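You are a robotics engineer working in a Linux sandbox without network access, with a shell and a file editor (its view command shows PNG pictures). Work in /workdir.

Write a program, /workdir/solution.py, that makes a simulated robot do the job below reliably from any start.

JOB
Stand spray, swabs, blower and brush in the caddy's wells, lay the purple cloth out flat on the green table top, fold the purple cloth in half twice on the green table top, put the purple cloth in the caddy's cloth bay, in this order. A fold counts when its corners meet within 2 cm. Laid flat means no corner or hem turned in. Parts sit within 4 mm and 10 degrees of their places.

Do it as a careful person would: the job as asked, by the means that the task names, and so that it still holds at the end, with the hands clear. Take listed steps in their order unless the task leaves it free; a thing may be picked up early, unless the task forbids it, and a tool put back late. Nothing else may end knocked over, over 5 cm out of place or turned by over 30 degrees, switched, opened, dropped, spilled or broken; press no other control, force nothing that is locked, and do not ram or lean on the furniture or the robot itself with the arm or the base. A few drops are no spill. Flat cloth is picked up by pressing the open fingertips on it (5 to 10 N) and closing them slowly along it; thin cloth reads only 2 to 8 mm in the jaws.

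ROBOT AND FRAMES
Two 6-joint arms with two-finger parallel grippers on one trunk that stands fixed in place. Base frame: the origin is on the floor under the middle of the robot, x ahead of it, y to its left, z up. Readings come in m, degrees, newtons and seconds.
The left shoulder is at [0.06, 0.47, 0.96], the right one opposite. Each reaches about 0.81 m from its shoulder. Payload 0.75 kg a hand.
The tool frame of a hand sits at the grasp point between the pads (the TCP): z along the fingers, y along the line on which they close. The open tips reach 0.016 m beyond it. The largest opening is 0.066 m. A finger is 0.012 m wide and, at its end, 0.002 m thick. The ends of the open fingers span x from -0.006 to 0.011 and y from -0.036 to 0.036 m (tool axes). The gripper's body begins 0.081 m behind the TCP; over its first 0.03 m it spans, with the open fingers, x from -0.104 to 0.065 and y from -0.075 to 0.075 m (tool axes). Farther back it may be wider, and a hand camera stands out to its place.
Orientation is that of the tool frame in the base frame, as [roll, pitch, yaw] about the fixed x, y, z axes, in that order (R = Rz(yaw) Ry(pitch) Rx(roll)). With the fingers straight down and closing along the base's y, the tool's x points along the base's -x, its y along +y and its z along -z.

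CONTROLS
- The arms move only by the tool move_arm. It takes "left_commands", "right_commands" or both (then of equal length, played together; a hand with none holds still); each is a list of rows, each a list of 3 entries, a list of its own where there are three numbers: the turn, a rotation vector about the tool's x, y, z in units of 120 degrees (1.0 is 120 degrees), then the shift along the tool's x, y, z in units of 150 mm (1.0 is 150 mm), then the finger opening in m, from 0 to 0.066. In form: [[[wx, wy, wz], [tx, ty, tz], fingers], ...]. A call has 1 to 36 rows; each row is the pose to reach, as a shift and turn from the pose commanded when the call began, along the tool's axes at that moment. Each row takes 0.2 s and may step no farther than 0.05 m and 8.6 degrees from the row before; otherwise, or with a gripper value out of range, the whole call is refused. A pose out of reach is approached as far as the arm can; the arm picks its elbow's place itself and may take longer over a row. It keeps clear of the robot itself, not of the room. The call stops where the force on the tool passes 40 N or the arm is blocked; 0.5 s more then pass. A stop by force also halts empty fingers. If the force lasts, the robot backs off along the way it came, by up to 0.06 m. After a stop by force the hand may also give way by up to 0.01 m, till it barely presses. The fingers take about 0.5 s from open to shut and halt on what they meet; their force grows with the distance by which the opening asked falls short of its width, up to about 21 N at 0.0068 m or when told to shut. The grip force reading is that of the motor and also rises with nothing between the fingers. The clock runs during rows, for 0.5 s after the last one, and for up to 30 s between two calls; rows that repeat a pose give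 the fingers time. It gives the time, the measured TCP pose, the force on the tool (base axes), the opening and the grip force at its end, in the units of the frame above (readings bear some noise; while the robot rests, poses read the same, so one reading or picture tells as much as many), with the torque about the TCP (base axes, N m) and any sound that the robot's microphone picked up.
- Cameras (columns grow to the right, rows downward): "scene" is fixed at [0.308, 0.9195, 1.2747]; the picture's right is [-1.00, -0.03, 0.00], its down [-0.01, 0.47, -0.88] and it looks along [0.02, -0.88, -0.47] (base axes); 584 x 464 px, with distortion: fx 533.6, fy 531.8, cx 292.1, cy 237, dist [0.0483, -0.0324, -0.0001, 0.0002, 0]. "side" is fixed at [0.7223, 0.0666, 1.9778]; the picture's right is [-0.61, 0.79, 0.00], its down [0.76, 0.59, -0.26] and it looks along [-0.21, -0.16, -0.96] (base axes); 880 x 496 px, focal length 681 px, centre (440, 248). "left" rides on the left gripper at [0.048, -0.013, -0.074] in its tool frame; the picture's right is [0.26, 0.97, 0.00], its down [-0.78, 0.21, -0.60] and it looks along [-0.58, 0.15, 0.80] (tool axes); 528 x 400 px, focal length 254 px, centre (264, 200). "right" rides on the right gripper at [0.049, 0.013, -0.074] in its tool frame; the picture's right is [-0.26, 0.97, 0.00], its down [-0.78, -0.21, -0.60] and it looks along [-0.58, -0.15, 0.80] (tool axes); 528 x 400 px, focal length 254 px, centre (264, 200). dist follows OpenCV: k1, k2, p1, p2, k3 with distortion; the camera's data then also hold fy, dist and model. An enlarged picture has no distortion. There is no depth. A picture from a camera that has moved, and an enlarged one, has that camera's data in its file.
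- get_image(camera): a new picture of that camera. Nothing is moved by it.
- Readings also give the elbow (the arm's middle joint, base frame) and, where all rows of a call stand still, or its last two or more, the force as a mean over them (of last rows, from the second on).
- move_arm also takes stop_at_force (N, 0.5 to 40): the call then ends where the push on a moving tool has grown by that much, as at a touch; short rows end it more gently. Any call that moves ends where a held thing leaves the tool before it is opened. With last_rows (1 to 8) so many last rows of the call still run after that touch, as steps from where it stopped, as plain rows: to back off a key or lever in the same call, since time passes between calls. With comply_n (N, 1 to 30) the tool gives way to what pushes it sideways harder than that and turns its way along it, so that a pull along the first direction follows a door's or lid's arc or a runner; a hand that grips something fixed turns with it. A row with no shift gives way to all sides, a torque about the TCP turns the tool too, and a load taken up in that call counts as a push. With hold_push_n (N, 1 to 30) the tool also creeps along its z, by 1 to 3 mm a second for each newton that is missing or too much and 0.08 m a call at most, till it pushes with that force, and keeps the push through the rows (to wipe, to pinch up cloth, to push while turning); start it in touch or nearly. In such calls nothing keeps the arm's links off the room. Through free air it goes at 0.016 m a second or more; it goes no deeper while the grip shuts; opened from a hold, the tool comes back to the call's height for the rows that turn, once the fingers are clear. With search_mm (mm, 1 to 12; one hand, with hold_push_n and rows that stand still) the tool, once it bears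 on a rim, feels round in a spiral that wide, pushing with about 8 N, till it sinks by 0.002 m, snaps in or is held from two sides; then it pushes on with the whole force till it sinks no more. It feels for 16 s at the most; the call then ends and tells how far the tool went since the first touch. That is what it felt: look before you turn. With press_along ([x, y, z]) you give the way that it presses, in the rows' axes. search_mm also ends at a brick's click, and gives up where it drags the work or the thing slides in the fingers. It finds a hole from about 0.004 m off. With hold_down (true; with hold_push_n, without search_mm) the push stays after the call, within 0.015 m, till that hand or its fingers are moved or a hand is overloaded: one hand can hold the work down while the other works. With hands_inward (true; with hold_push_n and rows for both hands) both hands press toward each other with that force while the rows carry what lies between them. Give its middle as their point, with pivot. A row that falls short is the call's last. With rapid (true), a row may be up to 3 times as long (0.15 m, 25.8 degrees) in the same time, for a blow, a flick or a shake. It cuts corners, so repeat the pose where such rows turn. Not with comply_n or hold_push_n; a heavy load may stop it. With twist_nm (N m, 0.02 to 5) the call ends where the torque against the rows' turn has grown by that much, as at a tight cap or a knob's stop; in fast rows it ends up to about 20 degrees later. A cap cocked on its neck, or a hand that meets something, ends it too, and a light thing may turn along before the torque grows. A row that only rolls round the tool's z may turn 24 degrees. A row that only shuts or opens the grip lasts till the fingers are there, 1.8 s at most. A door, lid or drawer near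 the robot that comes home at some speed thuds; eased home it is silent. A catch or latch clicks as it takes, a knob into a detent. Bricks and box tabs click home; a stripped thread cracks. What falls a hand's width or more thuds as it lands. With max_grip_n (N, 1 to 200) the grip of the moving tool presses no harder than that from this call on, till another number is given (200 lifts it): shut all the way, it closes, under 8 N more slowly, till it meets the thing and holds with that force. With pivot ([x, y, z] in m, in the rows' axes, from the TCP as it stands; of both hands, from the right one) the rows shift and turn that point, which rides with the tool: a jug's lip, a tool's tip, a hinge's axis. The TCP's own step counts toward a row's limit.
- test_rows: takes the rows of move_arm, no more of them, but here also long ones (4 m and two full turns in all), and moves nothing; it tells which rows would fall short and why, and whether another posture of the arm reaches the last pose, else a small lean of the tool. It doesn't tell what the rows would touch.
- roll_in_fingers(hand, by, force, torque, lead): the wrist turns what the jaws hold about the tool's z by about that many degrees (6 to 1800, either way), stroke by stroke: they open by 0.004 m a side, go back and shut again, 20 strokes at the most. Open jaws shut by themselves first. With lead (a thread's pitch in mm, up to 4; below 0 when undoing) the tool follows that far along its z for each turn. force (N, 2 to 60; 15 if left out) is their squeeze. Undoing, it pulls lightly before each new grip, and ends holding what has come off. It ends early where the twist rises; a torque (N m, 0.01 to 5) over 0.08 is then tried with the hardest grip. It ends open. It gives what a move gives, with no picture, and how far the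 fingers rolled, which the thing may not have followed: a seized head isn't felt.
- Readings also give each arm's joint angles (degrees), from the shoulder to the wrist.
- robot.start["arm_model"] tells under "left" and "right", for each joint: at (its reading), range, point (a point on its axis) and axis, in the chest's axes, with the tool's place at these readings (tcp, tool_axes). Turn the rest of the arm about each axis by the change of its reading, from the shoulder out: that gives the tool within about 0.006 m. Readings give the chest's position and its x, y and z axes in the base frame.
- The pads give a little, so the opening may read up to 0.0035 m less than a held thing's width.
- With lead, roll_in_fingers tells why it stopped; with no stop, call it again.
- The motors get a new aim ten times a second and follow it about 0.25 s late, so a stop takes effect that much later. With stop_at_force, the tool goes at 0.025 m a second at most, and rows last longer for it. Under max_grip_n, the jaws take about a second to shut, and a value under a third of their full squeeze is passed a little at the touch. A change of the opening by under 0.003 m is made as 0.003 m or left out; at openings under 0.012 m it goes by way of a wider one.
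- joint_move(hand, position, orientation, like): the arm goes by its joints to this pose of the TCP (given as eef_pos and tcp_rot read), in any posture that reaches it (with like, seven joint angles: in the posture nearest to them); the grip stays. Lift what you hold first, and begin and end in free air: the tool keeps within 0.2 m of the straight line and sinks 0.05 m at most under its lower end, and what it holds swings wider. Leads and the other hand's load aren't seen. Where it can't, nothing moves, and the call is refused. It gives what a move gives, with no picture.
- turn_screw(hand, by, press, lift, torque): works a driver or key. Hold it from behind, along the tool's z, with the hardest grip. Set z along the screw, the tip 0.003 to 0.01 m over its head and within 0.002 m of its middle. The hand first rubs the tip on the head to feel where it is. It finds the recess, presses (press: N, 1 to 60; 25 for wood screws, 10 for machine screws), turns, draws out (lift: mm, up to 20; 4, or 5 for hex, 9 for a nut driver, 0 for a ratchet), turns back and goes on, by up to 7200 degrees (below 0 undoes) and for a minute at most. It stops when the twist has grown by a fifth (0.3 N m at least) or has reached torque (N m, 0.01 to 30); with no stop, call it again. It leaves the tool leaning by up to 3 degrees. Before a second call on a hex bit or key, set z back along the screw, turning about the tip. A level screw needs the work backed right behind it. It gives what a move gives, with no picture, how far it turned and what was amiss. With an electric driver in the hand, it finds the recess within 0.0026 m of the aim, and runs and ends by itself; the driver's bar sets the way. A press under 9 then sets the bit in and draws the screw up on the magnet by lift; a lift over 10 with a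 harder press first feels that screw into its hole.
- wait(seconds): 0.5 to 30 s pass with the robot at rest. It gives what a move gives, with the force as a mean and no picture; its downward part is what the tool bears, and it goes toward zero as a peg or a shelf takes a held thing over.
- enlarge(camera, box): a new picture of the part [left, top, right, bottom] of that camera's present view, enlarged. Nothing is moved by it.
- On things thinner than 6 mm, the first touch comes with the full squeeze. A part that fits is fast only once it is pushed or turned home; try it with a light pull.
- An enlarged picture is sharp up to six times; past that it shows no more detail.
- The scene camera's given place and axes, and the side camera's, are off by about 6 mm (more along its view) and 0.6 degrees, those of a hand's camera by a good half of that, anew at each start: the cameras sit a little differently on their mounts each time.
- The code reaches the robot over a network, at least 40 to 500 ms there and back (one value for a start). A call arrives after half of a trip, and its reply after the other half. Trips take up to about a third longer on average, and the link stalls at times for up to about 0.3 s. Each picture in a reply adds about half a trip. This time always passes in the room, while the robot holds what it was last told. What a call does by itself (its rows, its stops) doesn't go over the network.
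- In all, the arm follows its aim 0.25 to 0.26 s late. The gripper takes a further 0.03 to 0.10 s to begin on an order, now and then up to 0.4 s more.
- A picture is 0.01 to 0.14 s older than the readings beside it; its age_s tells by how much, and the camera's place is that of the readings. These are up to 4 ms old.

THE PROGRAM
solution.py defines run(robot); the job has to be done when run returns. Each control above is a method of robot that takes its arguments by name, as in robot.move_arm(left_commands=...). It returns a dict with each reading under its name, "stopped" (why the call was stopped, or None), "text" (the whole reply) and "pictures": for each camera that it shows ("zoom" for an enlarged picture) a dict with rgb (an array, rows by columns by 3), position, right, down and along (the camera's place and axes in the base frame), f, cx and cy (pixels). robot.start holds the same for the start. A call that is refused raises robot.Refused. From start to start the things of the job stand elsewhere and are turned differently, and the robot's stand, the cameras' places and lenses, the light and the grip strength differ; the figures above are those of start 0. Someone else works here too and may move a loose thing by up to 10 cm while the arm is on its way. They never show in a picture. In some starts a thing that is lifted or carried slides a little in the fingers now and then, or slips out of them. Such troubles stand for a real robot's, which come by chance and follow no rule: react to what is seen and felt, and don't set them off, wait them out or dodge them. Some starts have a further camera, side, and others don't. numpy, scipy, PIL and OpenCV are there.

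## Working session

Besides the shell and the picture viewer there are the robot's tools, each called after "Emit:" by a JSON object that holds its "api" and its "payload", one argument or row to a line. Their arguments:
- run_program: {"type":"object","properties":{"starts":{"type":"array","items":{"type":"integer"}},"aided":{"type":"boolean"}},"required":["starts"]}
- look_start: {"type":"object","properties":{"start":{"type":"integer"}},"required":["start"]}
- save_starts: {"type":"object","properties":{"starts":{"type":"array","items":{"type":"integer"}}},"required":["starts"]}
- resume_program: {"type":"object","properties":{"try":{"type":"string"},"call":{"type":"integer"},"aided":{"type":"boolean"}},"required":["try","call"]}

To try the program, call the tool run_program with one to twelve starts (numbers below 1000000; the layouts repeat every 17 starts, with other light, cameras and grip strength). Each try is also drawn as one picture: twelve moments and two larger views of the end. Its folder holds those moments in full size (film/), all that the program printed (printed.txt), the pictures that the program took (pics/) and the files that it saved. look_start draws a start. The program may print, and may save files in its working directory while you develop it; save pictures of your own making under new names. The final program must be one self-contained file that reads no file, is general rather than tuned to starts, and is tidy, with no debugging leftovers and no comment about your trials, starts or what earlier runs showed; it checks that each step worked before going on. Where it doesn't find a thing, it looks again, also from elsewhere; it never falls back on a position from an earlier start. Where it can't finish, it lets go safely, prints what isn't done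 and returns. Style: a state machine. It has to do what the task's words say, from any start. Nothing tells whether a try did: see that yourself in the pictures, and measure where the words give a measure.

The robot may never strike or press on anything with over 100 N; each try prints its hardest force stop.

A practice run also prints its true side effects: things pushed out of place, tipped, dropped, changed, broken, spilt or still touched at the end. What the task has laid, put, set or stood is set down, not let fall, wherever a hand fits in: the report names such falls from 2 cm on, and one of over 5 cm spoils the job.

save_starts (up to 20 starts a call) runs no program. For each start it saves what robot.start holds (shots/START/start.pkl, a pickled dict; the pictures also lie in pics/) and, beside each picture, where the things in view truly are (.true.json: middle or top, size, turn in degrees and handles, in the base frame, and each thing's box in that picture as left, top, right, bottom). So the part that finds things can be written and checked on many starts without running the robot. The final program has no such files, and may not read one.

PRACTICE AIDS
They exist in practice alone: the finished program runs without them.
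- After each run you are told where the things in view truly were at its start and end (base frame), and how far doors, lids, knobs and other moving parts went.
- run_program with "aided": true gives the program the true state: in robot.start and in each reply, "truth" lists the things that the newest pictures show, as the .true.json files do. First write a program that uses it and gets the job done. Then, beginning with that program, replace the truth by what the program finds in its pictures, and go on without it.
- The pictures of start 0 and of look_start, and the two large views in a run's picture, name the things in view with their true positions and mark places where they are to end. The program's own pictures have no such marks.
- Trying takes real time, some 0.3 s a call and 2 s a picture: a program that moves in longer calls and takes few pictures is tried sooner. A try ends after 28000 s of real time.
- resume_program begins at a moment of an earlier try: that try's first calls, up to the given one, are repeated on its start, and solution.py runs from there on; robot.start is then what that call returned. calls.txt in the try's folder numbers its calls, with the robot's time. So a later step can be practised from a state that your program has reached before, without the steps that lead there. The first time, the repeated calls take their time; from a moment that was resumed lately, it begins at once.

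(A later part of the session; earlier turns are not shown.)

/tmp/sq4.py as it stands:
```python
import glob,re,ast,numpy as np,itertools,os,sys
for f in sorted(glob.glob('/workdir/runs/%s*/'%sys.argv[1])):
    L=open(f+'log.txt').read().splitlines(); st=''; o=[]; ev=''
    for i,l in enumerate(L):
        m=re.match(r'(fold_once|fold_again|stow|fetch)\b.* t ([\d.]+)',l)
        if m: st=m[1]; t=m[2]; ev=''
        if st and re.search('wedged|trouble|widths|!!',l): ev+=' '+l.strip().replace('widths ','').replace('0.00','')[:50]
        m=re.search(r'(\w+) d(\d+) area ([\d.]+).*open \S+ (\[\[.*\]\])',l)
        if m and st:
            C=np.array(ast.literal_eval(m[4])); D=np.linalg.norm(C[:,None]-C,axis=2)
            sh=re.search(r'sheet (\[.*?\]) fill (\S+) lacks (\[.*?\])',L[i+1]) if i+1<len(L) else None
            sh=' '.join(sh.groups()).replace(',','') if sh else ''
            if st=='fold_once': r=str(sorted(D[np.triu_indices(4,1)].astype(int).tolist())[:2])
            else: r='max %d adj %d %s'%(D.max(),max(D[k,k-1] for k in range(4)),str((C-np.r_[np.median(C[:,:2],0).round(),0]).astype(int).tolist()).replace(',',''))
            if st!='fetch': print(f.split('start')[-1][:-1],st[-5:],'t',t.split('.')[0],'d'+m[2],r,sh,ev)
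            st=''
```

```bash
cd /workdir; sed -n '/^class Folder/,/^class Job/p' runs/077_start18/solution.py; sed -n '/def even_out/,/def rise/p;/def gather/,/def span/p;/def pinch_ridge/,/def span/p' runs/077_start18/solution.py
```

```text
class Folder:
    """Folds the cloth: lifts it by its middle line, so that the halves hang alike, and draws it onto the table."""

    BITE = 0.04         # how far within an edge the inner fingertip starts
    INSET = 0.016       # how far from its ends an edge is taken
    AROUND = 0.05       # the opening with which an edge is taken
    HIGH = 0.17         # how high the hands hold a hanging half
    DESCENT = ((0.18, 0.16), (0.15, 0.125), (0.1, 0.08), (0.04, 0.035), (0.0, 0.014))   # way left, and height

    def __init__(self, spreader):
        self.spreader, self.hands, self.site, self.arms = spreader, spreader.hands, spreader.site, spreader.arms

    # ---- where to take hold

    def grips(self, places, gap, turning=0, tilt=0):
        """For each hand a pose on the table, with the jaws across the line between the places; or None."""
        line, choices = heading(places[1] - places[0]), []
        for hand, place in zip(HANDS, places):
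            wrists = {yaw: wrap(yaw - self.arms[hand].bearing(place)) for yaw in (line, line + 180)}
            options = [((wrist / 300) ** 2 + (lean / 60) ** 2, turn(at(np.radians(tilt) * direction(line), 0)) @ hand_axes(yaw, lean))
                       for yaw, wrist in wrists.items() if max(abs(wrist), abs(wrist + turning)) < 145
                       for lean in self.hands.LEANS]
            choices.append([(cost, tip_pose(at(place, TABLE_Z), R)) for cost, R in options
                            if self.hands.can_press(hand, [place], R, gap)])
            if not choices[-1]:
                return None
        return self.best_pair(choices)

    def best_pair(self, choices):
        """Of each hand's choices of (cost, pose), the cheapest two that keep the hands apart; or None."""
        pairs = sorted(itertools.product(*choices), key=lambda pair: pair[0][0] + pair[1][0])
        return next(((a, b) for (_, a), (_, b) in pairs
                     if self.hands.apart(a, b) and self.hands.apart(a, b.shifted(0.04 * UP))), None)

    @staticmethod
    def across(sheet, side, insets):
        """Two places on the line from the middle of a side to the middle of the opposite one."""
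        a, b = sheet.on_side(side), sheet.on_side(side + 2)
        return np.array([a + insets[0] * unit(b - a), b + insets[1] * unit(a - b)])

    def first_grips(self, sheet, shift=0):
        for side in sheet.side_facing(direction(100)), sheet.side_facing(direction(190)):
            places = self.across(sheet, side, (0.016, 0.016)) + shift
            poses = self.grips(places, self.hands.GAP, wrap(-heading(places[1] - places[0])))
            if poses:
                return poses
        return None

    def around(self, hand, point, inward, layers):
        """Poses with one fingertip on the table beyond a point of an edge, and the other on the layers."""
        place = point + (self.BITE - self.AROUND / 2) * inward
        tilt = turn((0.001 + 0.00075 * layers) / self.AROUND * np.cross(at(inward, 0), UP))
        for yaw, lean in itertools.product(heading(inward) + np.array([90, -90]), self.hands.LEANS):
            R, wrist = tilt @ hand_axes(yaw, lean), wrap(yaw - self.arms[hand].bearing(place))
            if abs(wrist) < 145 and self.hands.can_press(hand, [place], R, self.AROUND):
                # For the way to the bay the hands lean apart already, as they must there.
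                leaning = R[:2, 2] @ direction(heading(inward) + 90) - (layers > 2) * (0.6 if hand == "right" else -0.3)
                yield (wrist / 300) ** 2 + 4 * leaning ** 2, tip_pose(at(place, TABLE_Z), R)

    def edge_grips(self, sheet, shift=0):
        """For each hand a pose around the near edge of the folded cloth, by its corners; or None."""
        side = sheet.side_facing(direction(180))
        a, b = self.across_edge(sheet, side) + shift
        layers = 2 if sheet.sides.max() > 0.75 * CLOTH_SIDE else 4
        return self.best_pair([list(self.around(hand, point, direction(heading(b - a) + 90), layers))
                               for hand, point in zip(HANDS, (a, b))])

    def across_edge(self, sheet, side):
        share = self.INSET / sheet.sides[side]
        return np.array([sheet.on_side(side, share), sheet.on_side(side, 1 - share)])

    def slide_for(self, sheet, grips):
        """The slide that brings the grips within reach; it takes the cloth over the table's edge only if it must."""
        spreader = self.spreader
        for overhang, gap in itertools.product((-0.01, 0.01, 0.025, 0.045), (0.026, 0.016, 0.04)):
            x = max(spreader.edge - overhang, Site.STAND_X + 0.03) - sheet.outline[:, 0].min()
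            beside = sheet.outline[:, 0] + x > self.site.caddy.pose.p[0] - Caddy.HALF[0] - 0.015
            by = np.array([x, spreader.wall - gap - sheet.outline[beside, 1].max()])
            if all(grips(sheet, by + slack) for slack in ((0, 0), (0.004, -0.004), (0, 0.003))):
                return by
        raise Trouble("the hands cannot both get to the cloth")

    def within_reach(self, sheet, grips):
        """The poses in which to take hold, after sliding the cloth nearer if need be."""
        for _ in range(3):
            poses = grips(sheet)
            if poses:
                return sheet, poses
            by = self.slide_for(sheet, grips)
            ahead = min(0.4 * ((sheet.outline - sheet.middle) @ unit(by)).max(), 0.06)
            self.hands.drag(sheet.middle + ahead * unit(by), by)
            cloth = self.hands.scan(flat=True)
            was, sheet = sheet, sheet.moved_onto(cloth, by, self.spreader.edge)
            DEV.show("   nearer", by, "misfit %.4f" % sheet.misfit); DEV.sheet(self.site, Sheet(cloth))  # DEV
            if sheet.misfit > 0.008:
                break
            if cloth.outline[:, 0].min() > self.spreader.edge and abs(cloth.area / was.area - 1) < 0.03:
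                sheet = Sheet(cloth)
        raise Trouble("the cloth could not be slid within reach")

    # ---- drawing it down

    def carry(self, marks, most=45):
        """Takes what both hands hold through marks of (the left hand's place, the heading of their line, height)."""
        a, b = (self.arms[hand].pose.tip[:2] for hand in HANDS)
        axes, span = [steeper(self.arms[hand].pose.R, most) for hand in HANDS], norm(b - a) + 0.004
        marks = [(a, heading(b - a), 0.08), (a, heading(b - a), marks[0][2])] + marks
        way = [self.hands.both_aloft([at(place + aside * direction(line), TABLE_Z + height) for aside in (0, span)],
                                     [spin(line - heading(b - a)) @ R for R in axes]) for place, line, height in marks]
        DEV.way(self, way)  # DEV
        self.hands.together(way[:2])
        DEV.snap("up", "scene"); DEV.show("   widths", [a.width for a in self.arms.values()])  # DEV
        self.hands.together(way[2:3], rest=8)
        self.hands.together(way[3:], step=0.02)
        DEV.snap("down", "scene")  # DEV
        self.hands.release(*HANDS)

    # ---- the steps

    def fold_once(self, sheet):
        """Leaves a strip that runs away from the robot, its closed edge toward the caddy."""
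        hands = self.hands
        hands.pinch_ridge(self.within_reach(sheet, self.first_grips)[1], hands.GAP, within=0.001)
        a, b = (self.arms[hand].pose.tip[:2] for hand in HANDS)
        goal = np.array([max(self.spreader.edge, Site.STAND_X + 0.07) + 0.04, self.spreader.lane])
        start, line = goal - (0, self.DESCENT[0][0]), heading(b - a)
        self.carry([(a + share * (start - a), line * (1 - share), self.HIGH) for share in (0.25, 0.5, 0.75, 1)]
                   + [(goal - (0, left), 0, height) for left, height in self.DESCENT], most=10)
        hands.middle = goal + (0.14, -0.06)

    def far_corner(self, guess, along):
        """The strip's open corner, as the right hand sees it from over the strip."""
        cloth = Footprint([self.site.look("right")], guess - 0.01 * along, 0.07)
        DEV.foot("corner", cloth, self.site); DEV.save("view", cloth.views[0].rgb)  # DEV
        if not cloth.found:
            return guess
        (a, p), (b, q) = (Sheet.hem(cloth, heading(along) - aside) for aside in (0, 90))
        return np.linalg.solve([a, b], [p, q])

    def fold_again(self, sheet):
        """Lifts the strip's near end, draws the far end within reach and lays the one on the other."""
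        hands = self.hands
        sheet, poses = self.within_reach(sheet, self.edge_grips)
        side = sheet.side_facing(direction(180))
        start, along = sheet.on_side(side + 1, 0), unit(sheet.on_side(side + 2) - sheet.on_side(side))
        half = sheet.sides[(side + 1) % 4] / 2
        hands.pinch_ridge(poses, self.AROUND)
        aside = [pose.tip[:2] - start - (self.BITE - self.AROUND / 2) * along for pose in poses]
        axes, radius = [arm.pose.R for arm in self.arms.values()], half - self.BITE

        def over(corner, ahead, height):
            return hands.both_aloft([at(corner + offset + ahead * along, TABLE_Z + height) for offset in aside], axes)

        way = [over(start, 0.015, 0.05), over(start, -0.01, 0.11), over(start, -0.03, radius), over(start, 0.02, radius)]
        DEV.way(self, way)  # DEV
        hands.together(way)
        goal = self.far_corner(start + (half + 0.02) * along, along)
        DEV.snap("up", "scene"); DEV.show("   corner", goal, goal - start, [a.width for a in self.arms.values()])  # DEV
        arc = [over(goal, radius * share - half, radius * rise) for share, rise in ((0.4, 0.8), (0.7, 0.52), (0.9, 0.25))]
        end = over(goal, -self.BITE, 0.012)
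        DEV.way(self, arc + [end])  # DEV
        hands.together(arc[:2])
        for arm in self.arms.values():
            arm.aim = arm.read
        hands.together([arc[2], end])
        DEV.snap("down", "scene"); DEV.show("   placed", *[((a.pose.tip - p.tip) * 1e3).round(1) for a, p in zip(self.arms.values(), end)])  # DEV
        self.site.rig.set_fingers(dict.fromkeys(HANDS, 0.02), rows=2)
        DEV.snap("open", "scene")  # DEV
        self.site.rig.follow({hand: poses for hand, *poses in zip(HANDS, over(goal, -0.01, 0.03), over(goal, -0.01, 0.09))}, 0.02)
        hands.middle = goal - half / 2 * along + np.mean(aside, 0)
        for offset in aside[::-1]:
            hands.smooth(goal + offset - 0.056 * along, along)
            DEV.snap("smoothed", "scene")  # DEV

    def stow(self, sheet):
        """Takes the folded cloth by its closed edge, sets its open edge down in the bay and lays it back from there."""
        hands = self.hands
        hands.pinch_ridge(self.within_reach(sheet, self.edge_grips)[1], self.AROUND)
        caddy, aside = self.site.caddy, Caddy.BAY[1] + hands.span() / 2
        way = [(caddy.pose.point([x, aside, 0])[:2], np.degrees(caddy.place[2]) - 90, height)
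               for x, height in ((0.055, 0.2), (0.057, 0.11), (0.03, 0.09), (-0.002, 0.065), (-0.025, 0.04), (-0.036, 0.022))]
        self.carry(way)
        hands.middle = caddy.pose.point([*Caddy.BAY, 0])[:2]

    def fetch(self, cloth):
        """Takes the cloth out of the bay again and puts it on the table."""
        place = cloth.inside(self.site.caddy.pose.point([*Caddy.BAY, 0])[:2], 0.025)
        poses = (tip_pose(at(place, TABLE_Z + Caddy.FLOOR_Z), hand_axes(yaw, lean))
                 for lean in self.hands.LEANS for yaw in (-45, -70, -20))
        pose = next((pose for pose in poses if self.site.allows("left", pose.shifted(-0.013 * UP), pose.shifted(0.04 * UP))
                     and self.hands.clear(pose.shifted(0.008 * UP), self.hands.GAP)), None)
        if pose is None:
            raise GiveUp("the cloth cannot be taken out of the caddy")
        self.site.use("left")
        self.hands.pinch("left", pose, direction(180))
        self.hands.rise(0.1, "left")
        self.spreader.put_down()


# ------------------------------------------------------------------ the job

class Job:
    def even_out(self, hand, slope, push):
        """Rocks the pressing hand until the line of its fingertips has this slope, so that both bear alike."""
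        arm = self.arms[hand]
        for _ in range(4):
            jaw = arm.pose.R[:, 1]
            if abs(jaw[2] - slope) < 0.004:
                break
            rocked = tip_pose(arm.aim.tip, turn((slope - jaw[2]) * unit(np.cross(jaw, UP))) @ arm.aim.R)
            self.bear(hand, [(rocked, arm.opening)] * 2, push)

    def rise(self, by, *hands):
    def gather(self, width):
        """Narrows both pressing hands to a width, and presses anew whenever that is cut short."""
        for _ in range(4):
            rows = round((max(arm.opening for arm in self.arms.values()) - width) / 0.007)
            if rows < 1 or not self.rig.set_fingers(dict.fromkeys(HANDS, width), rows=rows):
                return
            DEV.show("        cut short at", [a.width for a in self.arms.values()], [a.force for a in self.arms.values()])  # DEV
            for hand, arm in self.arms.items():
                self.pressing(hand, [((0, 0), max(arm.width, width))] * 6, self.PUSH)

    def pinch_ridge(self, poses, gap, within=0.002):
    def pinch_ridge(self, poses, gap, within=0.002):
        """Both hands pinch at once, which raises a straight ridge between them. They shut just clear of the table."""
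        """Both hands pinch at once, which raises a straight ridge between them. They shut just clear of the table."""
        self.make_way()
        self.make_way()
        self.approach("left", poses[0], gap)
        self.approach("left", poses[0], gap)
        self.make_sure("left")
        self.make_sure("left")
        for hand, pose in zip(HANDS, poses):
        for hand, pose in zip(HANDS, poses):
            self.touch(hand, pose, gap, self.PUSH, within)
            self.touch(hand, pose, gap, self.PUSH, within)
            self.even_out(hand, pose.R[2, 1], self.PUSH)
            self.even_out(hand, pose.R[2, 1], self.PUSH)
        DEV.show("   ridge", *[(((a.pose.tip - p.tip) * 1e3).round(1), "yaw %.0f lean %.0f slope %.3f" % (lean_and_yaw(p.R)[1], np.degrees(norm(lean_and_yaw(p.R)[0])), a.pose.R[2, 1]), a.force) for a, p in zip(self.arms.values(), poses)])  # DEV
        DEV.show("   ridge", *[(((a.pose.tip - p.tip) * 1e3).round(1), "yaw %.0f lean %.0f slope %.3f" % (lean_and_yaw(p.R)[1], np.degrees(norm(lean_and_yaw(p.R)[0])), a.pose.R[2, 1]), a.force) for a, p in zip(self.arms.values(), poses)])  # DEV
        self.gather(0.015)
        self.gather(0.015)
        DEV.snap("ridge")  # DEV
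        DEV.snap("ridge")  # DEV
        self.hover(*HANDS)
        self.hover(*HANDS)
        DEV.show("        ", *[(((a.pose.tip - p.tip) * 1e3).round(1), a.width, a.force) for a, p in zip(self.arms.values(), poses)])  # DEV
        DEV.show("        ", *[(((a.pose.tip - p.tip) * 1e3).round(1), a.width, a.force) for a, p in zip(self.arms.values(), poses)])  # DEV
        self.rig.set_fingers(dict.fromkeys(HANDS, 0.0), rows=2)
        self.rig.set_fingers(dict.fromkeys(HANDS, 0.0), rows=2)
        DEV.show("        ", *[(((a.pose.tip - p.tip) * 1e3).round(1), a.width, a.force) for a, p in zip(self.arms.values(), poses)]); DEV.snap("ridge")  # DEV
        DEV.show("        ", *[(((a.pose.tip - p.tip) * 1e3).round(1), a.width, a.force) for a, p in zip(self.arms.values(), poses)]); DEV.snap("ridge")  # DEV
        self.rise(0.02, *HANDS)
        self.rise(0.02, *HANDS)
        if not all(map(self.holds, HANDS)):
        if not all(map(self.holds, HANDS)):
            raise Trouble("a hand got no hold of the cloth")
            raise Trouble("a hand got no hold of the cloth")


    def span(self):
    def span(self):
```

```bash
cd /workdir; python /tmp/sq4.py 095 | cut -c1-260 | head -150
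```

```text
51 _once t 511 d015 [39, 49] [170 323 170 310] 1.00 [2 -2 1 6]  [17, 17]
51 again t 603 d022 max 54 adj 54 [[-17 20 4] [-3 -20 13] [2 -26 1] [5 28 1]] [178 158 184 164] 1.00 [1 2 0 9]  !! wedged 1 ['right'] !! wedged 2 ['right'] [26, 17]
52 _once t 372 d009 [9, 20] [154 316 151 320] 1.01 [4 -2 -2 -1]  [19, 19]
52 again t 458 d014 max 185 adj 185 [[14 -19 2] [-11 -8 1] [10 7 1] [-122 105 22]] [147 151 192 182] 0.99 [-4 6 4 19]  !! move_arm stopped in row 3 (right hand): the hel !! move_arm stopped in row 1 (left hand): the held [27, 22]
53 _once t 635 d020 [6, 13] [159 319 153 313] 0.99 [7 0 -1 1]  [16, 16]
53 again t 718 d024 max 299 adj 292 [[147 24 3] [-141 -12 1] [-150 -14 2] [141 13 13]] [156 314 156 300] 1.01 [4 0 5 0]  !! wedged 1 ['left'] !! wedged 2 ['left'] trouble: a hand got no proper hold of the cloth
53 again t 847 d027 max 285 adj 282 [[144 26 3] [-136 -14 1] [-138 -14 23] [137 15 12]] [155 319 157 287] 1.01 [6 0 8 1]  !! wedged 2 ['left', 'right'] trouble: a hand got no proper hold of the cloth
53 again t 1003 d032 max 292 adj 289 [[148 32 2] [-137 -19 2] [-140 -19 18] [138 19 12]] [157 318 156 292] 1.01 [8 0 8 1]  !! wedged 1 ['left'] !! wedged 2 ['left'] trouble: a hand got no proper hold of the cloth
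54 _once t 728 d025 [11, 21] [157 320 154 311] 1.00 [5 0 -1 4]  [17, 17]
54 again t 802 d030 max 38 adj 38 [[4 9 18] [-4 -10 2] [3 -14 2] [-3 19 21]] [185 166 161 151] 0.97 [10 23 3 3]  !! move_arm stopped in row 1 (right hand): the hel [22, 25]
55 _once t 565 d013 [9, 22] [155 315 152 318] 1.01 [6 -2 -2 0]  [17, 17]
55 again t 666 d018 max 32 adj 32 [[7 -6 12] [-7 5 1] [6 19 1] [-8 -7 15]] [170 164 156 161] 1.00 [2 13 1 4]  [34, 26]
55 stow t 790 d025 max 21 adj 21 [[5 0 17] [-4 0 5] [4 10 5] [-9 0 19]] [156 154 160 162] 1.01 [4 -1 2 5]  [24, 36]
57 _once t 504 d015 [10, 24] [158 318 153 310] 1.01 [5 0 -1 1]  [16, 16]
57 again t 587 d020 max 138 adj 138 [[5 8 5] [-104 78 20] [3 -10 13] [-2 -9 3]] [158 159 163 158] 1.01 [5 3 9 0]  [32, 16]
57 stow t 703 d029 max 57 adj 57 [[10 22 13] [-39 -7 6] [-3 -6 21] [3 5 11]] [171 149 152 171] 0.99 [15 7 2 3]  !! wedged 1 ['right'] [36, 2]
58 _once t 587 d017 [10, 20] [158 318 155 312] 1.01 [5 2 -2 1]  [18, 18]
58 again t 663 d022 max 23 adj 23 [[2 16 1] [-15 4 12] [3 -4 13] [-3 -4 1]] [161 150 158 165] 1.01 [2 0 6 8]  [22, 22]
58 stow t 774 d030 max 34 adj 34 [[6 12 9] [-25 -2 17] [0 1 22] [0 -8 5]] [159 160 159 169] 1.00 [8 1 4 12]  !! wedged 1 ['right'] [22, 34]
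59 _once t 791 d025 [19, 72] [151 317 164 309] 1.01 [5 1 0 1]  [16, 16]
59 again t 872 d032 max 165 adj 161 [[-1 -13 12] [7 -10 1] [0 10 1] [-109 107 14]] [157 172 161 170] 1.00 [2 1 7 5]  !! wedged 1 ['left'] !! wedged 2 ['left'] [23, 16]
62 _once t 861 d026 [12, 23] [163 317 152 313] 1.01 [4 0 -1 1]  [18, 18]
62 again t 930 d031 max 31 adj 31 [[12 -6 8] [-4 2 1] [4 24 1] [-9 -3 12]] [175 166 158 169] 0.98 [1 19 2 8]  !! move_arm stopped in row 1 (left hand): the held [3, 25]
62 stow t 1032 d040 max 70 adj 70 [[2 -13 12] [-1 13 5] [7 32 5] [-27 -29 14]] [204 165 150 163] 0.95 [16 24 7 2]  !! wedged 1 ['right'] !! wedged 2 ['right'] [25, 35]
63 _once t 800 d025 [14, 16] [154 317 154 314] 1.00 [10 -2 -2 4]  [17, 17]
63 again t 893 d030 max 155 adj 155 [[4 6 1] [-4 -17 1] [14 -5 9] [-112 86 10]] [153 171 174 164] 0.99 [1 0 12 9]  [27, 2]
63 stow t 1036 d038 max 68 adj 68 [[3 54 5] [4 -6 5] [-3 0 19] [-39 0 10]] [168 152 171 169] 0.99 [1 8 3 14]  [24, 17]
65 _once t 550 d017 [12, 24] [150 321 150 315] 1.01 [3 0 5 3]  [18, 18]
65 again t 631 d022 max 21 adj 21 [[5 2 2] [3 10 1] [-7 -3 15] [-4 -2 5]] [161 158 156 160] 1.01 [6 0 2 4]  !! move_arm stopped in row 1 (right hand): the hel [27, 21]
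65 stow t 729 d029 max 48 adj 48 [[8 5 10] [9 20 11] [-22 -17 17] [-8 -5 9]] [179 152 149 168] 0.99 [19 0 6 1]  !! move_arm stopped in row 1 (right hand): the hel [36, 27]
```

```bash
cd /workdir; nproc; for d in runs/092_start11 runs/091_start11 runs/077_start18 runs/095_start51 runs/095_start65 runs/094_start34; do echo $d; ls $d | head -20 | tr '\n' ' '; echo; grep -h "real" $d/log.txt $d/printed.txt 2>/dev/null | sed -n '1p;8p;16p;$p'; done; ls runs | cut -d_ -f1 | uniq -c | tail -32 | tr '\n' ' '
```

```text
2
runs/092_start11
calls.txt d000_flat.png d001_after.png d002_flat.png d003_after.png film film.png pics printed.txt solution.py state.pkl 
start [[508, -165, 2], [495, -166, 1], [510, -163, 1], [495, -163, 14]] P 20 real 0.0
 42 [[544, -189, 2], [531, -191, 2], [544, -185, 1], [530, -187, 18]] P 22 real 1.5
dwell 8 [[546, -191, 2], [534, -194, 2], [546, -189, 1], [533, -193, 14]] P 19 real 2.6
runs/091_start11
calls.txt d000_before.png d001_before.png d002_after.png d003_pushed.png d004_evened.png d005_pushed.png d006_evened.png film film.png pics printed.txt solution.py state.pkl 
start [[508, -165, 2], [495, -166, 1], [510, -163, 1], [495, -163, 14]] P 20 real 0.0
 pushed [[503, -166, 6], [501, -166, 8], [495, -159, 8], [498, -165, 30]] P 25 real 3.6
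evened -90 [[506, -156, 38], [506, -169, 7], [511, -160, 15], [490, -163, 33]] P 34 real 4.5
runs/077_start18
calls.txt d000_scan.png d001_scan.png d002_hang.png d003_laid.png d004_scan.png d005_scan.png d006_hang.png d007_laid.png d008_scan.png d009_ridge.png d010_ridge.png d011_up.png d012_down.png d013_scan.png d014_ridge.png d015_ridge.png d016_corner.png d017_view.png d018_up.png 
survey  call 0 t 0 real 0.0
seat swabs call 80 t 118.2 real 3.7
seat brush call 132 t 197.9 real 5.9
done 3 spread spread spread spread fold fold stow recover recover recover recover recover recover recover recover give_up calls 726 real 42
runs/095_start51
calls.txt d000_scan.png d001_scan.png d002_hang.png d003_laid.png d004_unpinched.png d005_scan.png d006_scan.png d007_scan.png d008_hang.png d009_laid.png d010_unpinched.png d011_scan.png d012_ridge.png d013_up.png d014_down.png d015_scan.png d016_ridge.png d017_ridge.png d018_ridge.png 
survey  call 0 t 0 real 0.0
seat swabs call 84 t 111.0 real 3.4
seat brush call 134 t 178.6 real 5.4
TIMEUP 4 spread spread spread spread spread fold_once fold_again spread spread spread spread spread spread spread calls 573 real 70
runs/095_start65
calls.txt d000_scan.png d001_scan.png d002_hang.png d003_laid.png d004_unpinched.png d005_scan.png d006_hang.png d007_laid.png d008_unpinched.png d009_scan.png d010_hang.png d011_laid.png d012_unpinched.png d013_scan.png d014_ridge.png d015_up.png d016_down.png d017_scan.png d018_ridge.png 
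survey  call 0 t 0 real 0.0
seek swabs call 75 t 108.5 real 3.5
next_thing blower call 147 t 219.2 real 7.1
TIMEUP 4 spread spread spread spread fold_once fold_again stow FINISHED fetch spread spread spread spread spread spread spread spread calls 617 real 71
runs/094_start34
calls.txt d000_scan.png d001_scan.png d002_hang.png d003_laid.png d004_unpinched.png d005_scan.png d006_scan.png d007_scan.png d008_scan.png d009_scan.png d010_scan.png d011_ridge.png d012_up.png d013_down.png d014_scan.png d015_scan.png d016_hang.png d017_laid.png d018_unpinched.png 
survey  call 0 t 0 real 0.0
seat swabs call 88 t 122.8 real 4.1
seat brush call 140 t 193.7 real 6.4
TIMEUP 4 spread spread smooth smooth smooth fold spread spread spread spread spread spread spread calls 475 real 58
      1 064       1 065       1 066       1 067       1 068       1 069       1 070       1 071       1 072       1 073       1 074       1 075       1 076      12 077       1 078       1 079       1 080       1 081       1 082       1 083      12 084       1 085       1 086       1 087       1 088       1 089       1 090       1 091       1 092      12 093      12 094      12 095 
```

```bash
cd /workdir; for d in runs/07[5-7]_*; do echo == $d; cat $d/log.txt $d/printed.txt 2>/dev/null | grep -E "fold|stow|ridge|widths|corner|sheet|placed|trouble|cut short|^ +\(array" | cut -c1-250 | head -40; done | head -190
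```

```text
== runs/075_start11
     sheet [160, 159, 156, 155] fill 1.01 lacks [2, 3, 4, 3] raised [4, 1, 4, 1] at [358, -166] pairs [3, 13, 13, 15, 18, 20]
stow call 9 real 0.3
   ridge (array([ 1.4, -1.9,  6.5]), 'yaw -91 lean 20 slope 0.081', array([-0.9,  3.1, 11.3])) (array([2. , 1. , 7.1]), 'yaw 92 lean 37 slope -0.083', array([-3.1, -2.5, 10. ]))
  snap 1 ridge [[0.495, -0.172, 0.743], [0.482, -0.174, 0.741], [0.498, -0.174, 0.741], [0.479, -0.173, 0.753]] 0.23 0.767 {}
         (array([-1. , -1.6,  7.5]), 0.0149, array([-4.4,  6.9,  0.4])) (array([ 3.7,  1.8, 10.9]), 0.0132, array([-1.7,  0.3, -6.1]))
         (array([ 0.4, -2.9,  8.3]), 0.0072, array([ 1.3, -1.5,  3.3])) (array([ 5.3,  3. , 12.8]), 0.0029, array([ 1.3,  1. , -1.1]))
  snap 2 ridge [[0.501, -0.167, 0.743], [0.49, -0.171, 0.742], [0.505, -0.17, 0.741], [0.479, -0.172, 0.753]] 0.23 0.775 {}
   widths [0.0027, 0.0029]
     sheet [167, 125, 153, 148] fill 1.00 lacks [15, 0, 1, 4] raised [2, 2, 2, 2] at [429, 49] pairs [6, 13, 17, 18, 19, 21]
== runs/076_start11
        cut short at [0.0296, 0.0314] [array([-0.6,  2.3,  5.2]), array([0.6, 0.2, 1.9])]
== runs/077_start17
== runs/077_start18
     sheet [307, 243, 316, 306] fill 0.98 lacks [4, 1, -15, 45] raised [1, 1, 0, 4] at [295, -288] pairs [231, 289, 290, 309, 395, 396]
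     sheet [307, 245, 317, 313] fill 0.98 lacks [4, 0, -13, 43] raised [1, 1, 0, 5] at [354, -295] pairs [229, 295, 296, 308, 393, 404]
     sheet [312, 299, 309, 315] fill 1.00 lacks [3, 4, 6, 2] raised [4, 0, 1, 1] at [315, -377] pairs [289, 304, 308, 311, 427, 430]
fold  call 286 t 532.4 real 18.8
   ridge (array([ 2.6, -3.5,  7.6]), 'yaw -87 lean 37 slope 0.002', array([-3.8,  4.1, 12.1])) (array([ 4.4, -0.4,  4.6]), 'yaw -87 lean 0 slope 0.003', array([-5. , -2.2, 11.3]))
  snap 9 ridge [[0.597, -0.053, 0.742], [0.322, -0.07, 0.741], [0.335, -0.381, 0.746], [0.614, -0.366, 0.752]] 0.9 0.755 {}
         (array([ 1.6, -2.8, 11.5]), 0.015, array([-9.2, 10.9,  3.3])) (array([ 3.6, -0.2,  7.2]), 0.015, array([-5.6, -1.9,  1.3]))
         (array([ 2.2, -3.4, 10.9]), 0.0018, array([-5.9,  7.3,  2.6])) (array([ 3.8, -0.4,  7.3]), 0.0021, array([-4.6, -0.4,  1.8]))
  snap 10 ridge [[0.595, -0.051, 0.743], [0.321, -0.072, 0.741], [0.336, -0.383, 0.745], [0.616, -0.363, 0.752]] 0.9 0.757 {}
   widths [0.0018, 0.0021]
     sheet [149, 319, 157, 318] fill 1.00 lacks [1, -1, 2, 7] raised [3, 6, 3, 1] at [309, -219] pairs [11, 15, 308, 309, 315, 316]
fold  call 325 t 608.5 real 22.0
   ridge (array([ 3.1, -2.8,  5.5]), 'yaw -89 lean 30 slope 0.047', array([-3.,  7., 10.])) (array([1. , 0.7, 3.2]), 'yaw -88 lean 3 slope 0.050', array([-3.6, -3.7,  8.7]))
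        cut short at [0.0294, 0.0283] [array([-0.1, -0.7,  1.3]), array([-2.3, -1.8,  4.2])]
  snap 14 ridge [[0.32, -0.204, 0.746], [0.32, -0.21, 0.752], [0.606, -0.209, 0.752], [0.608, -0.198, 0.741]] 0.46 0.766 {}
         (array([-0.2, -4. ,  7.8]), 0.0147, array([-3.1,  4.4,  0.6])) (array([-0.4,  0.5,  5.7]), 0.0147, array([-1.5, -1.8, -1.2]))
         (array([-0.5, -4.4,  8.3]), 0.0028, array([-2.7,  4.9, -0.2])) (array([-0.5,  1.2,  6.4]), 0.0024, array([ 0.2, -0.7, -0.4]))
  snap 15 ridge [[0.324, -0.202, 0.751], [0.324, -0.209, 0.755], [0.599, -0.211, 0.752], [0.601, -0.201, 0.741]] 0.46 0.77 {}
   corner [ 0.5077 -0.214 ] [0.1992 0.0053] [0.0028, 0.0024]
   placed [ 0.2 -2.7  2.4] [2.1 4.1 4.7]
     sheet [159, 160, 160, 159] fill 1.01 lacks [1, 3, 4, 6] raised [1, 1, 2, 2] at [351, -201] pairs [8, 11, 11, 13, 14, 20]
stow  call 376 t 692.7 real 26.6
   ridge (array([ 1.2, -0. ,  5.8]), 'yaw -94 lean 20 slope 0.077', array([-4. ,  4.5,  7.6])) (array([1.3, 1.9, 8.2]), 'yaw 89 lean 37 slope -0.080', array([-1.8, -0.2, 11.1]))
        cut short at [0.029, 0.0276] [array([-1.3,  1.9, -0.1]), array([-1.9, -1.7,  4.3])]
        cut short at [0.0154, 0.0129] [array([-2.2,  3. ,  2.6]), array([-2.3, -1.3,  3.3])]
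  snap 24 ridge [[0.485, -0.202, 0.747], [0.494, -0.203, 0.755], [0.494, -0.211, 0.745], [0.495, -0.205, 0.741]] 0.24 0.764 {}
         (array([ 0. , -2.7,  8.1]), 0.015, array([-4.7,  7.9,  1.8])) (array([-3.6,  4.7,  9.2]), 0.0133, array([ 0.1, -0.7, -3.5]))
         (array([-0.3, -3.1,  9. ]), 0.0024, array([-7. ,  9.6,  2.7])) (array([-1.8,  5.4, 11.3]), 0.0028, array([-0.4, -1.1, -0.2]))
  snap 25 ridge [[0.476, -0.205, 0.747], [0.487, -0.206, 0.755], [0.49, -0.213, 0.745], [0.49, -0.207, 0.741]] 0.23 0.77 {}
   widths [0.0024, 0.0028]
     sheet [140, 158, 136, 156] fill 1.01 lacks [3, 3, 6, 3] raised [1, 2, 1, 1] at [436, -5] pairs [6, 12, 13, 14, 17, 26]
trouble: the spray was not found
trouble: the spray was not found
trouble: the spray was not found
trouble: the spray was not found
trouble: the spray was not found
trouble: the spray was not found
trouble: the spray was not found
trouble: the spray was not found
done 3 spread spread spread spread fold fold stow recover recover recover recover recover recover recover recover give_up calls 726 real 42
== runs/077_start19
trouble: the left hand did not get where it was sent
     sheet [308, 312, 300, 301] fill 0.89 lacks [77, 4, 5, 0] raised [7, 0, 2, 1] at [404, -370] pairs [229, 283, 302, 304, 334, 445]
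     sheet [308, 300, 311, 308] fill 0.88 lacks [85, 1, 5, 2] raised [8, 0, 1, 1] at [403, -393] pairs [230, 278, 296, 309, 329, 446]
     sheet [307, 302, 304, 308] fill 1.00 lacks [7, 1, 1, 8] raised [5, 4, 1, 2] at [388, -314] pairs [299, 305, 306, 308, 422, 439]
fold  call 326 t 570.4 real 20.2
   ridge (array([ 4.2, -1.9,  4.7]), 'yaw -82 lean 30 slope 0.004', array([ 3.9, -3.3, 10. ])) (array([3.3, 1.5, 1.2]), 'yaw -82 lean 0 slope 0.003', array([-5.6, -1.6, 11.5]))
  snap 10 ridge [[0.676, -0.297, 0.741], [0.639, 0.014, 0.741], [0.353, -0.01, 0.741], [0.393, -0.317, 0.741]] 0.91 0.754 {}
         (array([ 1.4, -1.6,  7.3]), 0.0132, array([-10.9,   9. ,   2.8])) (array([3.4, 2.5, 5.1]), 0.0132, array([-6.2, -1.7, -0.1]))
         (array([ 1.3, -1.2,  6.9]), 0.0019, array([-10.6,   8.9,   3.3])) (array([3.6, 1.7, 5.7]), 0.0016, array([-7.7, -3.1,  1.1]))
  snap 11 ridge [[0.676, -0.294, 0.741], [0.637, 0.014, 0.741], [0.352, -0.012, 0.741], [0.399, -0.317, 0.741]] 0.89 0.757 {}
   widths [0.0019, 0.0016]
     sheet [156, 315, 154, 317] fill 1.01 lacks [6, -2, 0, 1] raised [1, 4, 1, 1] at [380, -155] pairs [10, 19, 299, 307, 312, 320]
fold  call 368 t 644.3 real 23.4
   ridge (array([ 1.6, -3.1,  5.3]), 'yaw -87 lean 30 slope 0.055', array([-1.6,  3.1, 13.1])) (array([ 0.5, -1.7,  1.8]), 'yaw -86 lean 10 slope 0.052', array([-3.7, -2.9,  8.8]))
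  snap 15 ridge [[0.679, -0.129, 0.745], [0.387, -0.147, 0.74], [0.386, -0.159, 0.741], [0.666, -0.144, 0.743]] 0.48 0.755 {}
         (array([-2.5, -3.2,  6.5]), 0.0149, array([-4.4,  3.8,  0. ])) (array([-0.1, -0.6,  4.7]), 0.0149, array([-2.3, -0.7,  1.5]))
         (array([ 0.6, -3.4,  8.3]), 0.0022, array([-2.2,  3.1,  2.3])) (array([ 0.3, -0.9,  4.8]), 0.0089, array([-3.2, -2.4,  1.4]))
  snap 16 ridge [[0.679, -0.129, 0.745], [0.39, -0.143, 0.743], [0.388, -0.158, 0.743], [0.666, -0.144, 0.743]] 0.47 0.758 {}
   corner [ 0.5861 -0.1559] [ 0.206  -0.0005] [0.0022, 0.0089]
   placed [ 1.6 -4.8  6.5] [0.8 1.1 1.4]
     sheet [166, 159, 182, 167] fill 1.00 lacks [1, 3, 14, 4] raised [1, 1, 3, 2] at [396, -139] pairs [15, 22, 24, 195, 198, 203]
stow  call 418 t 729.5 real 27.8
   ridge (array([ 3.3, -0.5,  4.8]), 'yaw -100 lean 20 slope 0.075', array([-2.4,  3.8,  9.3])) (array([ 0.4, -1.6,  5.8]), 'yaw 83 lean 43 slope -0.083', array([-2.9, -5.9, 13.8]))
        cut short at [0.0224, 0.0219] [array([-3.1,  4. ,  2.4]), array([-1.3, -0.4,  3.2])]
  snap 25 ridge [[0.565, -0.135, 0.743], [0.404, -0.025, 0.763], [0.549, -0.154, 0.757], [0.549, -0.153, 0.741]] 0.27 0.777 {}
         (array([-2.9, -0.9,  7.3]), 0.0132, array([-7. ,  7.5,  2.4])) (array([-9.7,  2.9,  6.3]), 0.0149, array([ 1. , -0.4, -5.6]))
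         (array([-1.1, -2.2,  8.7]), 0.003, array([-4.8,  5.5,  4.9])) (array([-9.2,  4.3,  9.2]), 0.0022, array([-1. , -0.1, -1.1]))
  snap 26 ridge [[0.565, -0.135, 0.743], [0.405, -0.027, 0.764], [0.549, -0.152, 0.756], [0.548, -0.153, 0.741]] 0.27 0.78 {}
   widths [0.0024, 0.0016]
     sheet [178, 128, 162, 170] fill 0.99 lacks [16, 3, 2, 12] raised [7, 7, 3, 4] at [480, 52] pairs [23, 35, 39, 49, 68, 68]
trouble: the spray was not found
trouble: the spray was not found
trouble: the spray was not found
trouble: the spray was not found
trouble: the spray was not found
trouble: the spray was not found
trouble: the spray was not found
trouble: the spray was not found
done 3 recover spread spread spread spread spread fold fold stow recover recover recover recover recover recover recover recover give_up calls 770 real 43
== runs/077_start20
     sheet [309, 299, 310, 312] fill 1.01 lacks [3, 0, 6, 4] raised [1, 0, 1, 2] at [289, -295] pairs [300, 306, 310, 312, 424, 444]
fold  call 227 t 426.4 real 13.9
   ridge (array([2. , 0.4, 4.5]), 'yaw -91 lean 20 slope -0.001', array([-0.8,  1.4, 11. ])) (array([ 0.1, -0.4,  2.3]), 'yaw -91 lean 0 slope 0.002', array([-3.8, -1.5,  8.6]))
  snap 5 ridge [[0.311, 0.01, 0.741], [0.305, -0.302, 0.741], [0.588, -0.324, 0.741], [0.598, -0.012, 0.744]] 0.91 0.754 {}
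         (array([1.7, 0.6, 7. ]), 0.0146, array([-9.4, 11.1,  3.3])) (array([ 0.3, -0.4,  6.2]), 0.0149, array([-2.8, -1.6, -0.1]))
         (array([1.8, 0.5, 7. ]), 0.0019, array([-9. ,  8.8,  2.9])) (array([ 1.5, -0.8,  7.7]), 0.0019, array([-4.3, -2.1, -0.1]))
  snap 6 ridge [[0.309, 0.009, 0.741], [0.304, -0.301, 0.741], [0.589, -0.323, 0.741], [0.597, -0.012, 0.744]] 0.91 0.755 {}
   widths [0.0019, 0.0019]
     sheet [152, 318, 155, 312] fill 1.01 lacks [0, 0, 3, 0] raised [1, 2, 2, 2] at [319, -156] pairs [5, 12, 301, 304, 312, 315]
fold  call 264 t 504.7 real 17.0
   ridge (array([0.3, 0.2, 5.8]), 'yaw -88 lean 30 slope 0.048', array([-2.3,  5.6, 12.4])) (array([-0.3, -0.8,  2.6]), 'yaw -87 lean 10 slope 0.050', array([-1.6, -2.1,  7.9]))
        cut short at [0.0216, 0.0221] [array([-2.6,  1.8,  1.9]), array([-2.6, -2.6,  1.3])]
  snap 10 ridge [[0.326, -0.156, 0.747], [0.602, -0.149, 0.745], [0.614, -0.149, 0.748], [0.327, -0.147, 0.744]] 0.48 0.761 {}
         (array([-2.9, -1.9,  7.1]), 0.0146, array([-2.5,  3.7, -0.4])) (array([-2.2,  0.9,  4.4]), 0.0146, array([-2.1, -2.6, -1.3]))
         (array([-3.3, -3.7,  8.6]), 0.0032, array([-1.1,  0.7,  1.2])) (array([-2.1,  0.9,  4.6]), 0.0027, array([-1.6, -1.9,  0.4]))
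  snap 11 ridge [[0.331, -0.158, 0.75], [0.596, -0.145, 0.745], [0.608, -0.144, 0.747], [0.332, -0.146, 0.747]] 0.45 0.765 {}
   corner [ 0.5257 -0.1604] [ 0.2064 -0.0045] [0.0032, 0.0027]
   placed [-1.1  1.8 -0.2] [-0.5  3.5  1.7]
     sheet [155, 155, 156, 159] fill 1.01 lacks [1, 1, 1, 3] raised [3, 2, 1, 4] at [364, -162] pairs [8, 13, 14, 17, 20, 21]
stow  call 314 t 598.0 real 22.2
   ridge (array([ 0.3, -1.7,  5.8]), 'yaw -87 lean 20 slope 0.081', array([-3.2,  3.8,  9.9])) (array([0.7, 1.5, 6.3]), 'yaw 95 lean 37 slope -0.078', array([-1.8, -3. , 12.9]))
        cut short at [0.0146, 0.0159] [array([ 2. , -3.9,  1.6]), array([0.3, 0.5, 1.5])]
  snap 20 ridge [[0.511, -0.155, 0.753], [0.5, -0.156, 0.743], [0.511, -0.155, 0.746], [0.485, -0.155, 0.753]] 0.23 0.765 {}
         (array([-1.6, -4.6,  8.9]), 0.0146, array([-5.4,  7. ,  2.7])) (array([-2. ,  3.9,  7.6]), 0.0132, array([-0.8,  0.6, -5. ]))
         (array([-0.3, -6. , 10.1]), 0.0057, array([-2.5,  4.2,  2. ])) (array([ 1.1,  5.3, 12.9]), 0.003, array([ 0.7,  0.9, -1.8]))
  snap 21 ridge [[0.509, -0.152, 0.752], [0.501, -0.155, 0.743], [0.512, -0.155, 0.746], [0.481, -0.155, 0.752]] 0.23 0.774 {}
   widths [0.0024, 0.003]
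     sheet [162, 130, 154, 144] fill 1.00 lacks [9, 0, 1, 2] raised [1, 2, 1, 2] at [435, 48] pairs [8, 13, 16, 21, 22, 22]
done 4 spread spread fold fold stow calls 402 real 30
== runs/077_start21
     sheet [308, 230, 309, 243] fill 1.01 lacks [1, 1, 7, -1] raised [2, 0, 3, 4] at [294, -184] pairs [232, 243, 301, 312, 376, 399]
     sheet [306, 308, 279, 309] fill 1.01 lacks [5, 5, 3, -6] raised [3, 2, 2, 1] at [307, -305] pairs [288, 301, 304, 305, 415, 432]
     sheet [300, 313, 308, 313] fill 1.01 lacks [-2, 1, 2, 6] raised [1, 2, 0, 1] at [320, -306] pairs [300, 308, 308, 314, 434, 436]
fold  call 295 t 532.0 real 21.5
   ridge (array([-0.3,  0.6,  4.5]), 'yaw -89 lean 20 slope 0.001', array([-2.2,  3. ,  9.4])) (array([0.8, 0.2, 1.5]), 'yaw -89 lean 0 slope 0.003', array([-4.2, -1.7,  8.9]))
  snap 11 ridge [[0.605, -0.316, 0.741], [0.605, -0.001, 0.741], [0.321, -0.002, 0.748], [0.324, -0.314, 0.741]] 0.91 0.762 {}
         (array([-1.8,  1.6,  6.1]), 0.0146, array([-11.1,  10.2,   1.9])) (array([ 0.3, -0. ,  3.8]), 0.0137, array([-5.4, -1.6,  0.6]))
         (array([-1.2,  0.5,  8.7]), 0.0019, array([-4.9,  3.9,  2.1])) (array([ 0.4, -0. ,  3.7]), 0.0017, array([-2.1, -0.3,  1.6]))
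  snap 12 ridge [[0.606, -0.314, 0.741], [0.604, 0.001, 0.741], [0.324, -0.001, 0.748], [0.327, -0.313, 0.741]] 0.9 0.762 {}
   widths [0.0019, 0.0017]
     sheet [154, 317, 154, 313] fill 1.01 lacks [3, -2, 5, 1] raised [1, 4, 1, 2] at [330, -159] pairs [8, 10, 308, 311, 313, 316]
fold  call 337 t 611.2 real 25.3
   ridge (array([ 0.6, -2.1,  6.2]), 'yaw -88 lean 30 slope 0.050', array([-1.2,  4.3, 11.3])) (array([-0.1,  0.1,  2.3]), 'yaw -87 lean 10 slope 0.052', array([-1.3, -2.2, 12.2]))
        cut short at [0.0276, 0.0293] [array([ 0.1, -1. ,  1.7]), array([-0.6, -0.4,  3.5])]
  snap 16 ridge [[0.616, -0.156, 0.742], [0.331, -0.153, 0.742], [0.329, -0.161, 0.744], [0.611, -0.161, 0.743]] 0.47 0.762 {}
         (array([-6.9, -4. ,  7.5]), 0.0144, array([-4.4,  4.8,  0.8])) (array([-5.3,  1.6,  3.9]), 0.0146, array([-2.5, -3.3, -1.3]))
         (array([-5.9, -4.9,  8.4]), 0.0026, array([-2.3,  3. ,  0.5])) (array([-5.2,  0.9,  4. ]), 0.0024, array([-0.1, -0.5,  0.4]))
  snap 17 ridge [[0.612, -0.155, 0.742], [0.335, -0.15, 0.742], [0.335, -0.163, 0.75], [0.607, -0.16, 0.743]] 0.46 0.765 {}
   corner [ 0.5273 -0.1473] [0.197  0.0121] [0.0019, 0.0024]
   placed [-3.2 -4.7  3. ] [-2.6  1.3  0.9]
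     sheet [157, 161, 161, 155] fill 1.01 lacks [1, 3, 4, 2] raised [3, 1, 3, 4] at [365, -134] pairs [7, 14, 17, 21, 22, 25]
stow  call 390 t 700.4 real 31.1
   ridge (array([0.5, 2.2, 3.5]), 'yaw 88 lean 5 slope -0.082', array([ 2.7, -3.5, 12.4])) (array([1. , 2.3, 6.5]), 'yaw 89 lean 37 slope -0.083', array([-1.3, -1.5, 13.9]))
        cut short at [0.0228, 0.0221] [array([ 1.3, -1. ,  1. ]), array([1. , 0.9, 1.7])]
  snap 26 ridge [[0.498, -0.151, 0.741], [0.481, -0.139, 0.755], [0.5, -0.15, 0.754], [0.494, -0.154, 0.742]] 0.23 0.766 {}
         (array([-1.7, -2.1,  7.5]), 0.0132, array([ 1.1, -1.7,  1.2])) (array([-7. ,  4.1,  7.5]), 0.0151, array([-0.8, -0.2, -4.4]))
         (array([-1.9, -2.2,  7. ]), 0.0024, array([-1.2,  1.3,  1.8])) (array([-6.6,  6. ,  9.7]), 0.0086, array([-0.2, -0.2, -4.5]))
  snap 27 ridge [[0.497, -0.154, 0.741], [0.472, -0.139, 0.757], [0.498, -0.146, 0.755], [0.493, -0.157, 0.742]] 0.23 0.769 {}
   widths [0.0024, 0.0086]
     sheet [126, 153, 137, 204] fill 0.92 lacks [3, 5, 27, 3] raised [8, 11, 14, 4] at [355, -132] pairs [59, 69, 118, 146, 181, 197]
TIMEUP 4 spread spread spread spread fold fold stow fetch spread spread spread calls 491 real 50
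== runs/077_start22
     sheet [305, 324, 305, 244] fill 0.86 lacks [46, 18, 18, 0] raised [6, 3, 1, 1] at [437, -379] pairs [167, 251, 256, 303, 305, 419]
     sheet [303, 327, 310, 256] fill 0.95 lacks [34, 4, 16, 1] raised [5, 0, 2, 1] at [402, -384] pairs [192, 261, 281, 307, 310, 436]
     sheet [305, 300, 305, 274] fill 1.01 lacks [-1, -3, 5, 4] raised [2, 0, 4, 5] at [334, -315] pairs [234, 296, 304, 306, 389, 415]
     sheet [304, 310, 287, 316] fill 1.01 lacks [6, 1, 6, -2] raised [4, 2, 2, 2] at [316, -303] pairs [276, 301, 307, 307, 419, 423]
     sheet [311, 311, 309, 311] fill 1.00 lacks [0, 3, 8, -1] raised [1, 0, 2, 1] at [313, -311] pairs [304, 306, 310, 311, 432, 439]
fold  call 343 t 675.7 real 27.8
   ridge (array([ 3.9, -1.1,  6.6]), 'yaw -92 lean 30 slope -0.002', array([-0.7,  1.5, 11.9])) (array([-2.6, -0.5,  0.7]), 'yaw -92 lean 0 slope -0.004', array([-0.7, -0.8, 13.2]))
  snap 15 ridge [[0.327, 0.003, 0.741], [0.32, -0.304, 0.75], [0.605, -0.324, 0.745], [0.615, -0.007, 0.742]] 0.92 0.754 {}
         (array([4. , 0.5, 8.7]), 0.0156, array([-9.5,  9.2,  3.1])) (array([-4.8, -0.2,  2.4]), 0.0138, array([-5.1, -2.3,  1.1]))
         (array([3.2, 0. , 8.9]), 0.0018, array([-9.6, 10. ,  3.1])) (array([-3.9,  0.4,  2.5]), 0.0018, array([0.9, 0.6, 1.8]))
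  snap 16 ridge [[0.331, 0.004, 0.741], [0.32, -0.303, 0.75], [0.603, -0.323, 0.745], [0.615, -0.01, 0.741]] 0.91 0.755 {}
   widths [0.0018, 0.0018]
     sheet [163, 316, 146, 321] fill 1.00 lacks [10, 0, -4, 2] raised [7, 2, 3, 2] at [326, -163] pairs [9, 29, 297, 303, 315, 321]
fold  call 383 t 751.2 real 31.1
   ridge (array([ 1.2, -1.7,  5.5]), 'yaw -89 lean 30 slope 0.055', array([ 0. ,  3.1, 11.9])) (array([-1.6, -1.5,  2.1]), 'yaw -88 lean 10 slope 0.051', array([-1.9, -3.1, 12.6]))
        cut short at [0.0268, 0.027] [array([-3.1,  2. ,  2.1]), array([-2.3, -0.9,  4.1])]
  snap 20 ridge [[0.327, -0.157, 0.763], [0.603, -0.157, 0.76], [0.625, -0.143, 0.741], [0.323, -0.155, 0.753]] 0.48 0.763 {}
         (array([-4.2, -3.1,  7. ]), 0.0148, array([-1.5,  3.4, -2. ])) (array([-9.9, -0.9,  4.2]), 0.0135, array([-1.4, -1.1, -3.5]))
         (array([-3.1, -4.5,  8.8]), 0.0029, array([ 2.1, -2.2,  0.2])) (array([-9.1,  0.7,  5.5]), 0.0026, array([0.7, 0. , 0.2]))
  snap 21 ridge [[0.333, -0.161, 0.764], [0.589, -0.161, 0.758], [0.616, -0.144, 0.741], [0.328, -0.151, 0.756]] 0.46 0.764 {}
   corner [ 0.5385 -0.1586] [0.2126 0.0042] [0.0029, 0.0026]
   placed [-0.7 -4.8  2.7] [-0.4  2.   1.8]
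     sheet [171, 167, 155, 164] fill 0.99 lacks [4, 17, -1, 4] raised [2, 1, 2, 3] at [373, -147] pairs [15, 21, 24, 29, 30, 32]
stow  call 438 t 843.5 real 36.6
   ridge (array([1.3, 1.6, 5.5]), 'yaw -93 lean 20 slope 0.078', array([-1.7,  3.8,  9.5])) (array([-1.5, -1.1,  5.6]), 'yaw 90 lean 37 slope -0.080', array([-1.2, -2. , 13.9]))
  snap 30 ridge [[0.513, -0.15, 0.744], [0.481, -0.14, 0.741], [0.511, -0.129, 0.741], [0.491, -0.156, 0.746]] 0.24 0.764 {}
         (array([-1. ,  0.7,  7.2]), 0.014, array([-2.6,  3.2,  2.3])) (array([-5.6, -1.4,  6.3]), 0.0148, array([-0.5,  0.7, -5.6]))
         (array([-0.6,  0.3,  7.2]), 0.0062, array([-0.3,  0.2,  3. ])) (array([-4.7,  0.7,  8.8]), 0.0091, array([-0.6,  0.2, -3.3]))
  snap 31 ridge [[0.512, -0.15, 0.744], [0.482, -0.14, 0.743], [0.512, -0.13, 0.741], [0.486, -0.157, 0.746]] 0.24 0.771 {}
   widths [0.0026, 0.0091]
     sheet [157, 156, 138, 159] fill 1.01 lacks [3, 8, 0, 3] raised [2, 1, 2, 1] at [443, 52] pairs [19, 20, 34, 51, 53, 70]
done 4 spread spread spread spread spread spread fold fold stow calls 480 real 46
== runs/077_start23
```

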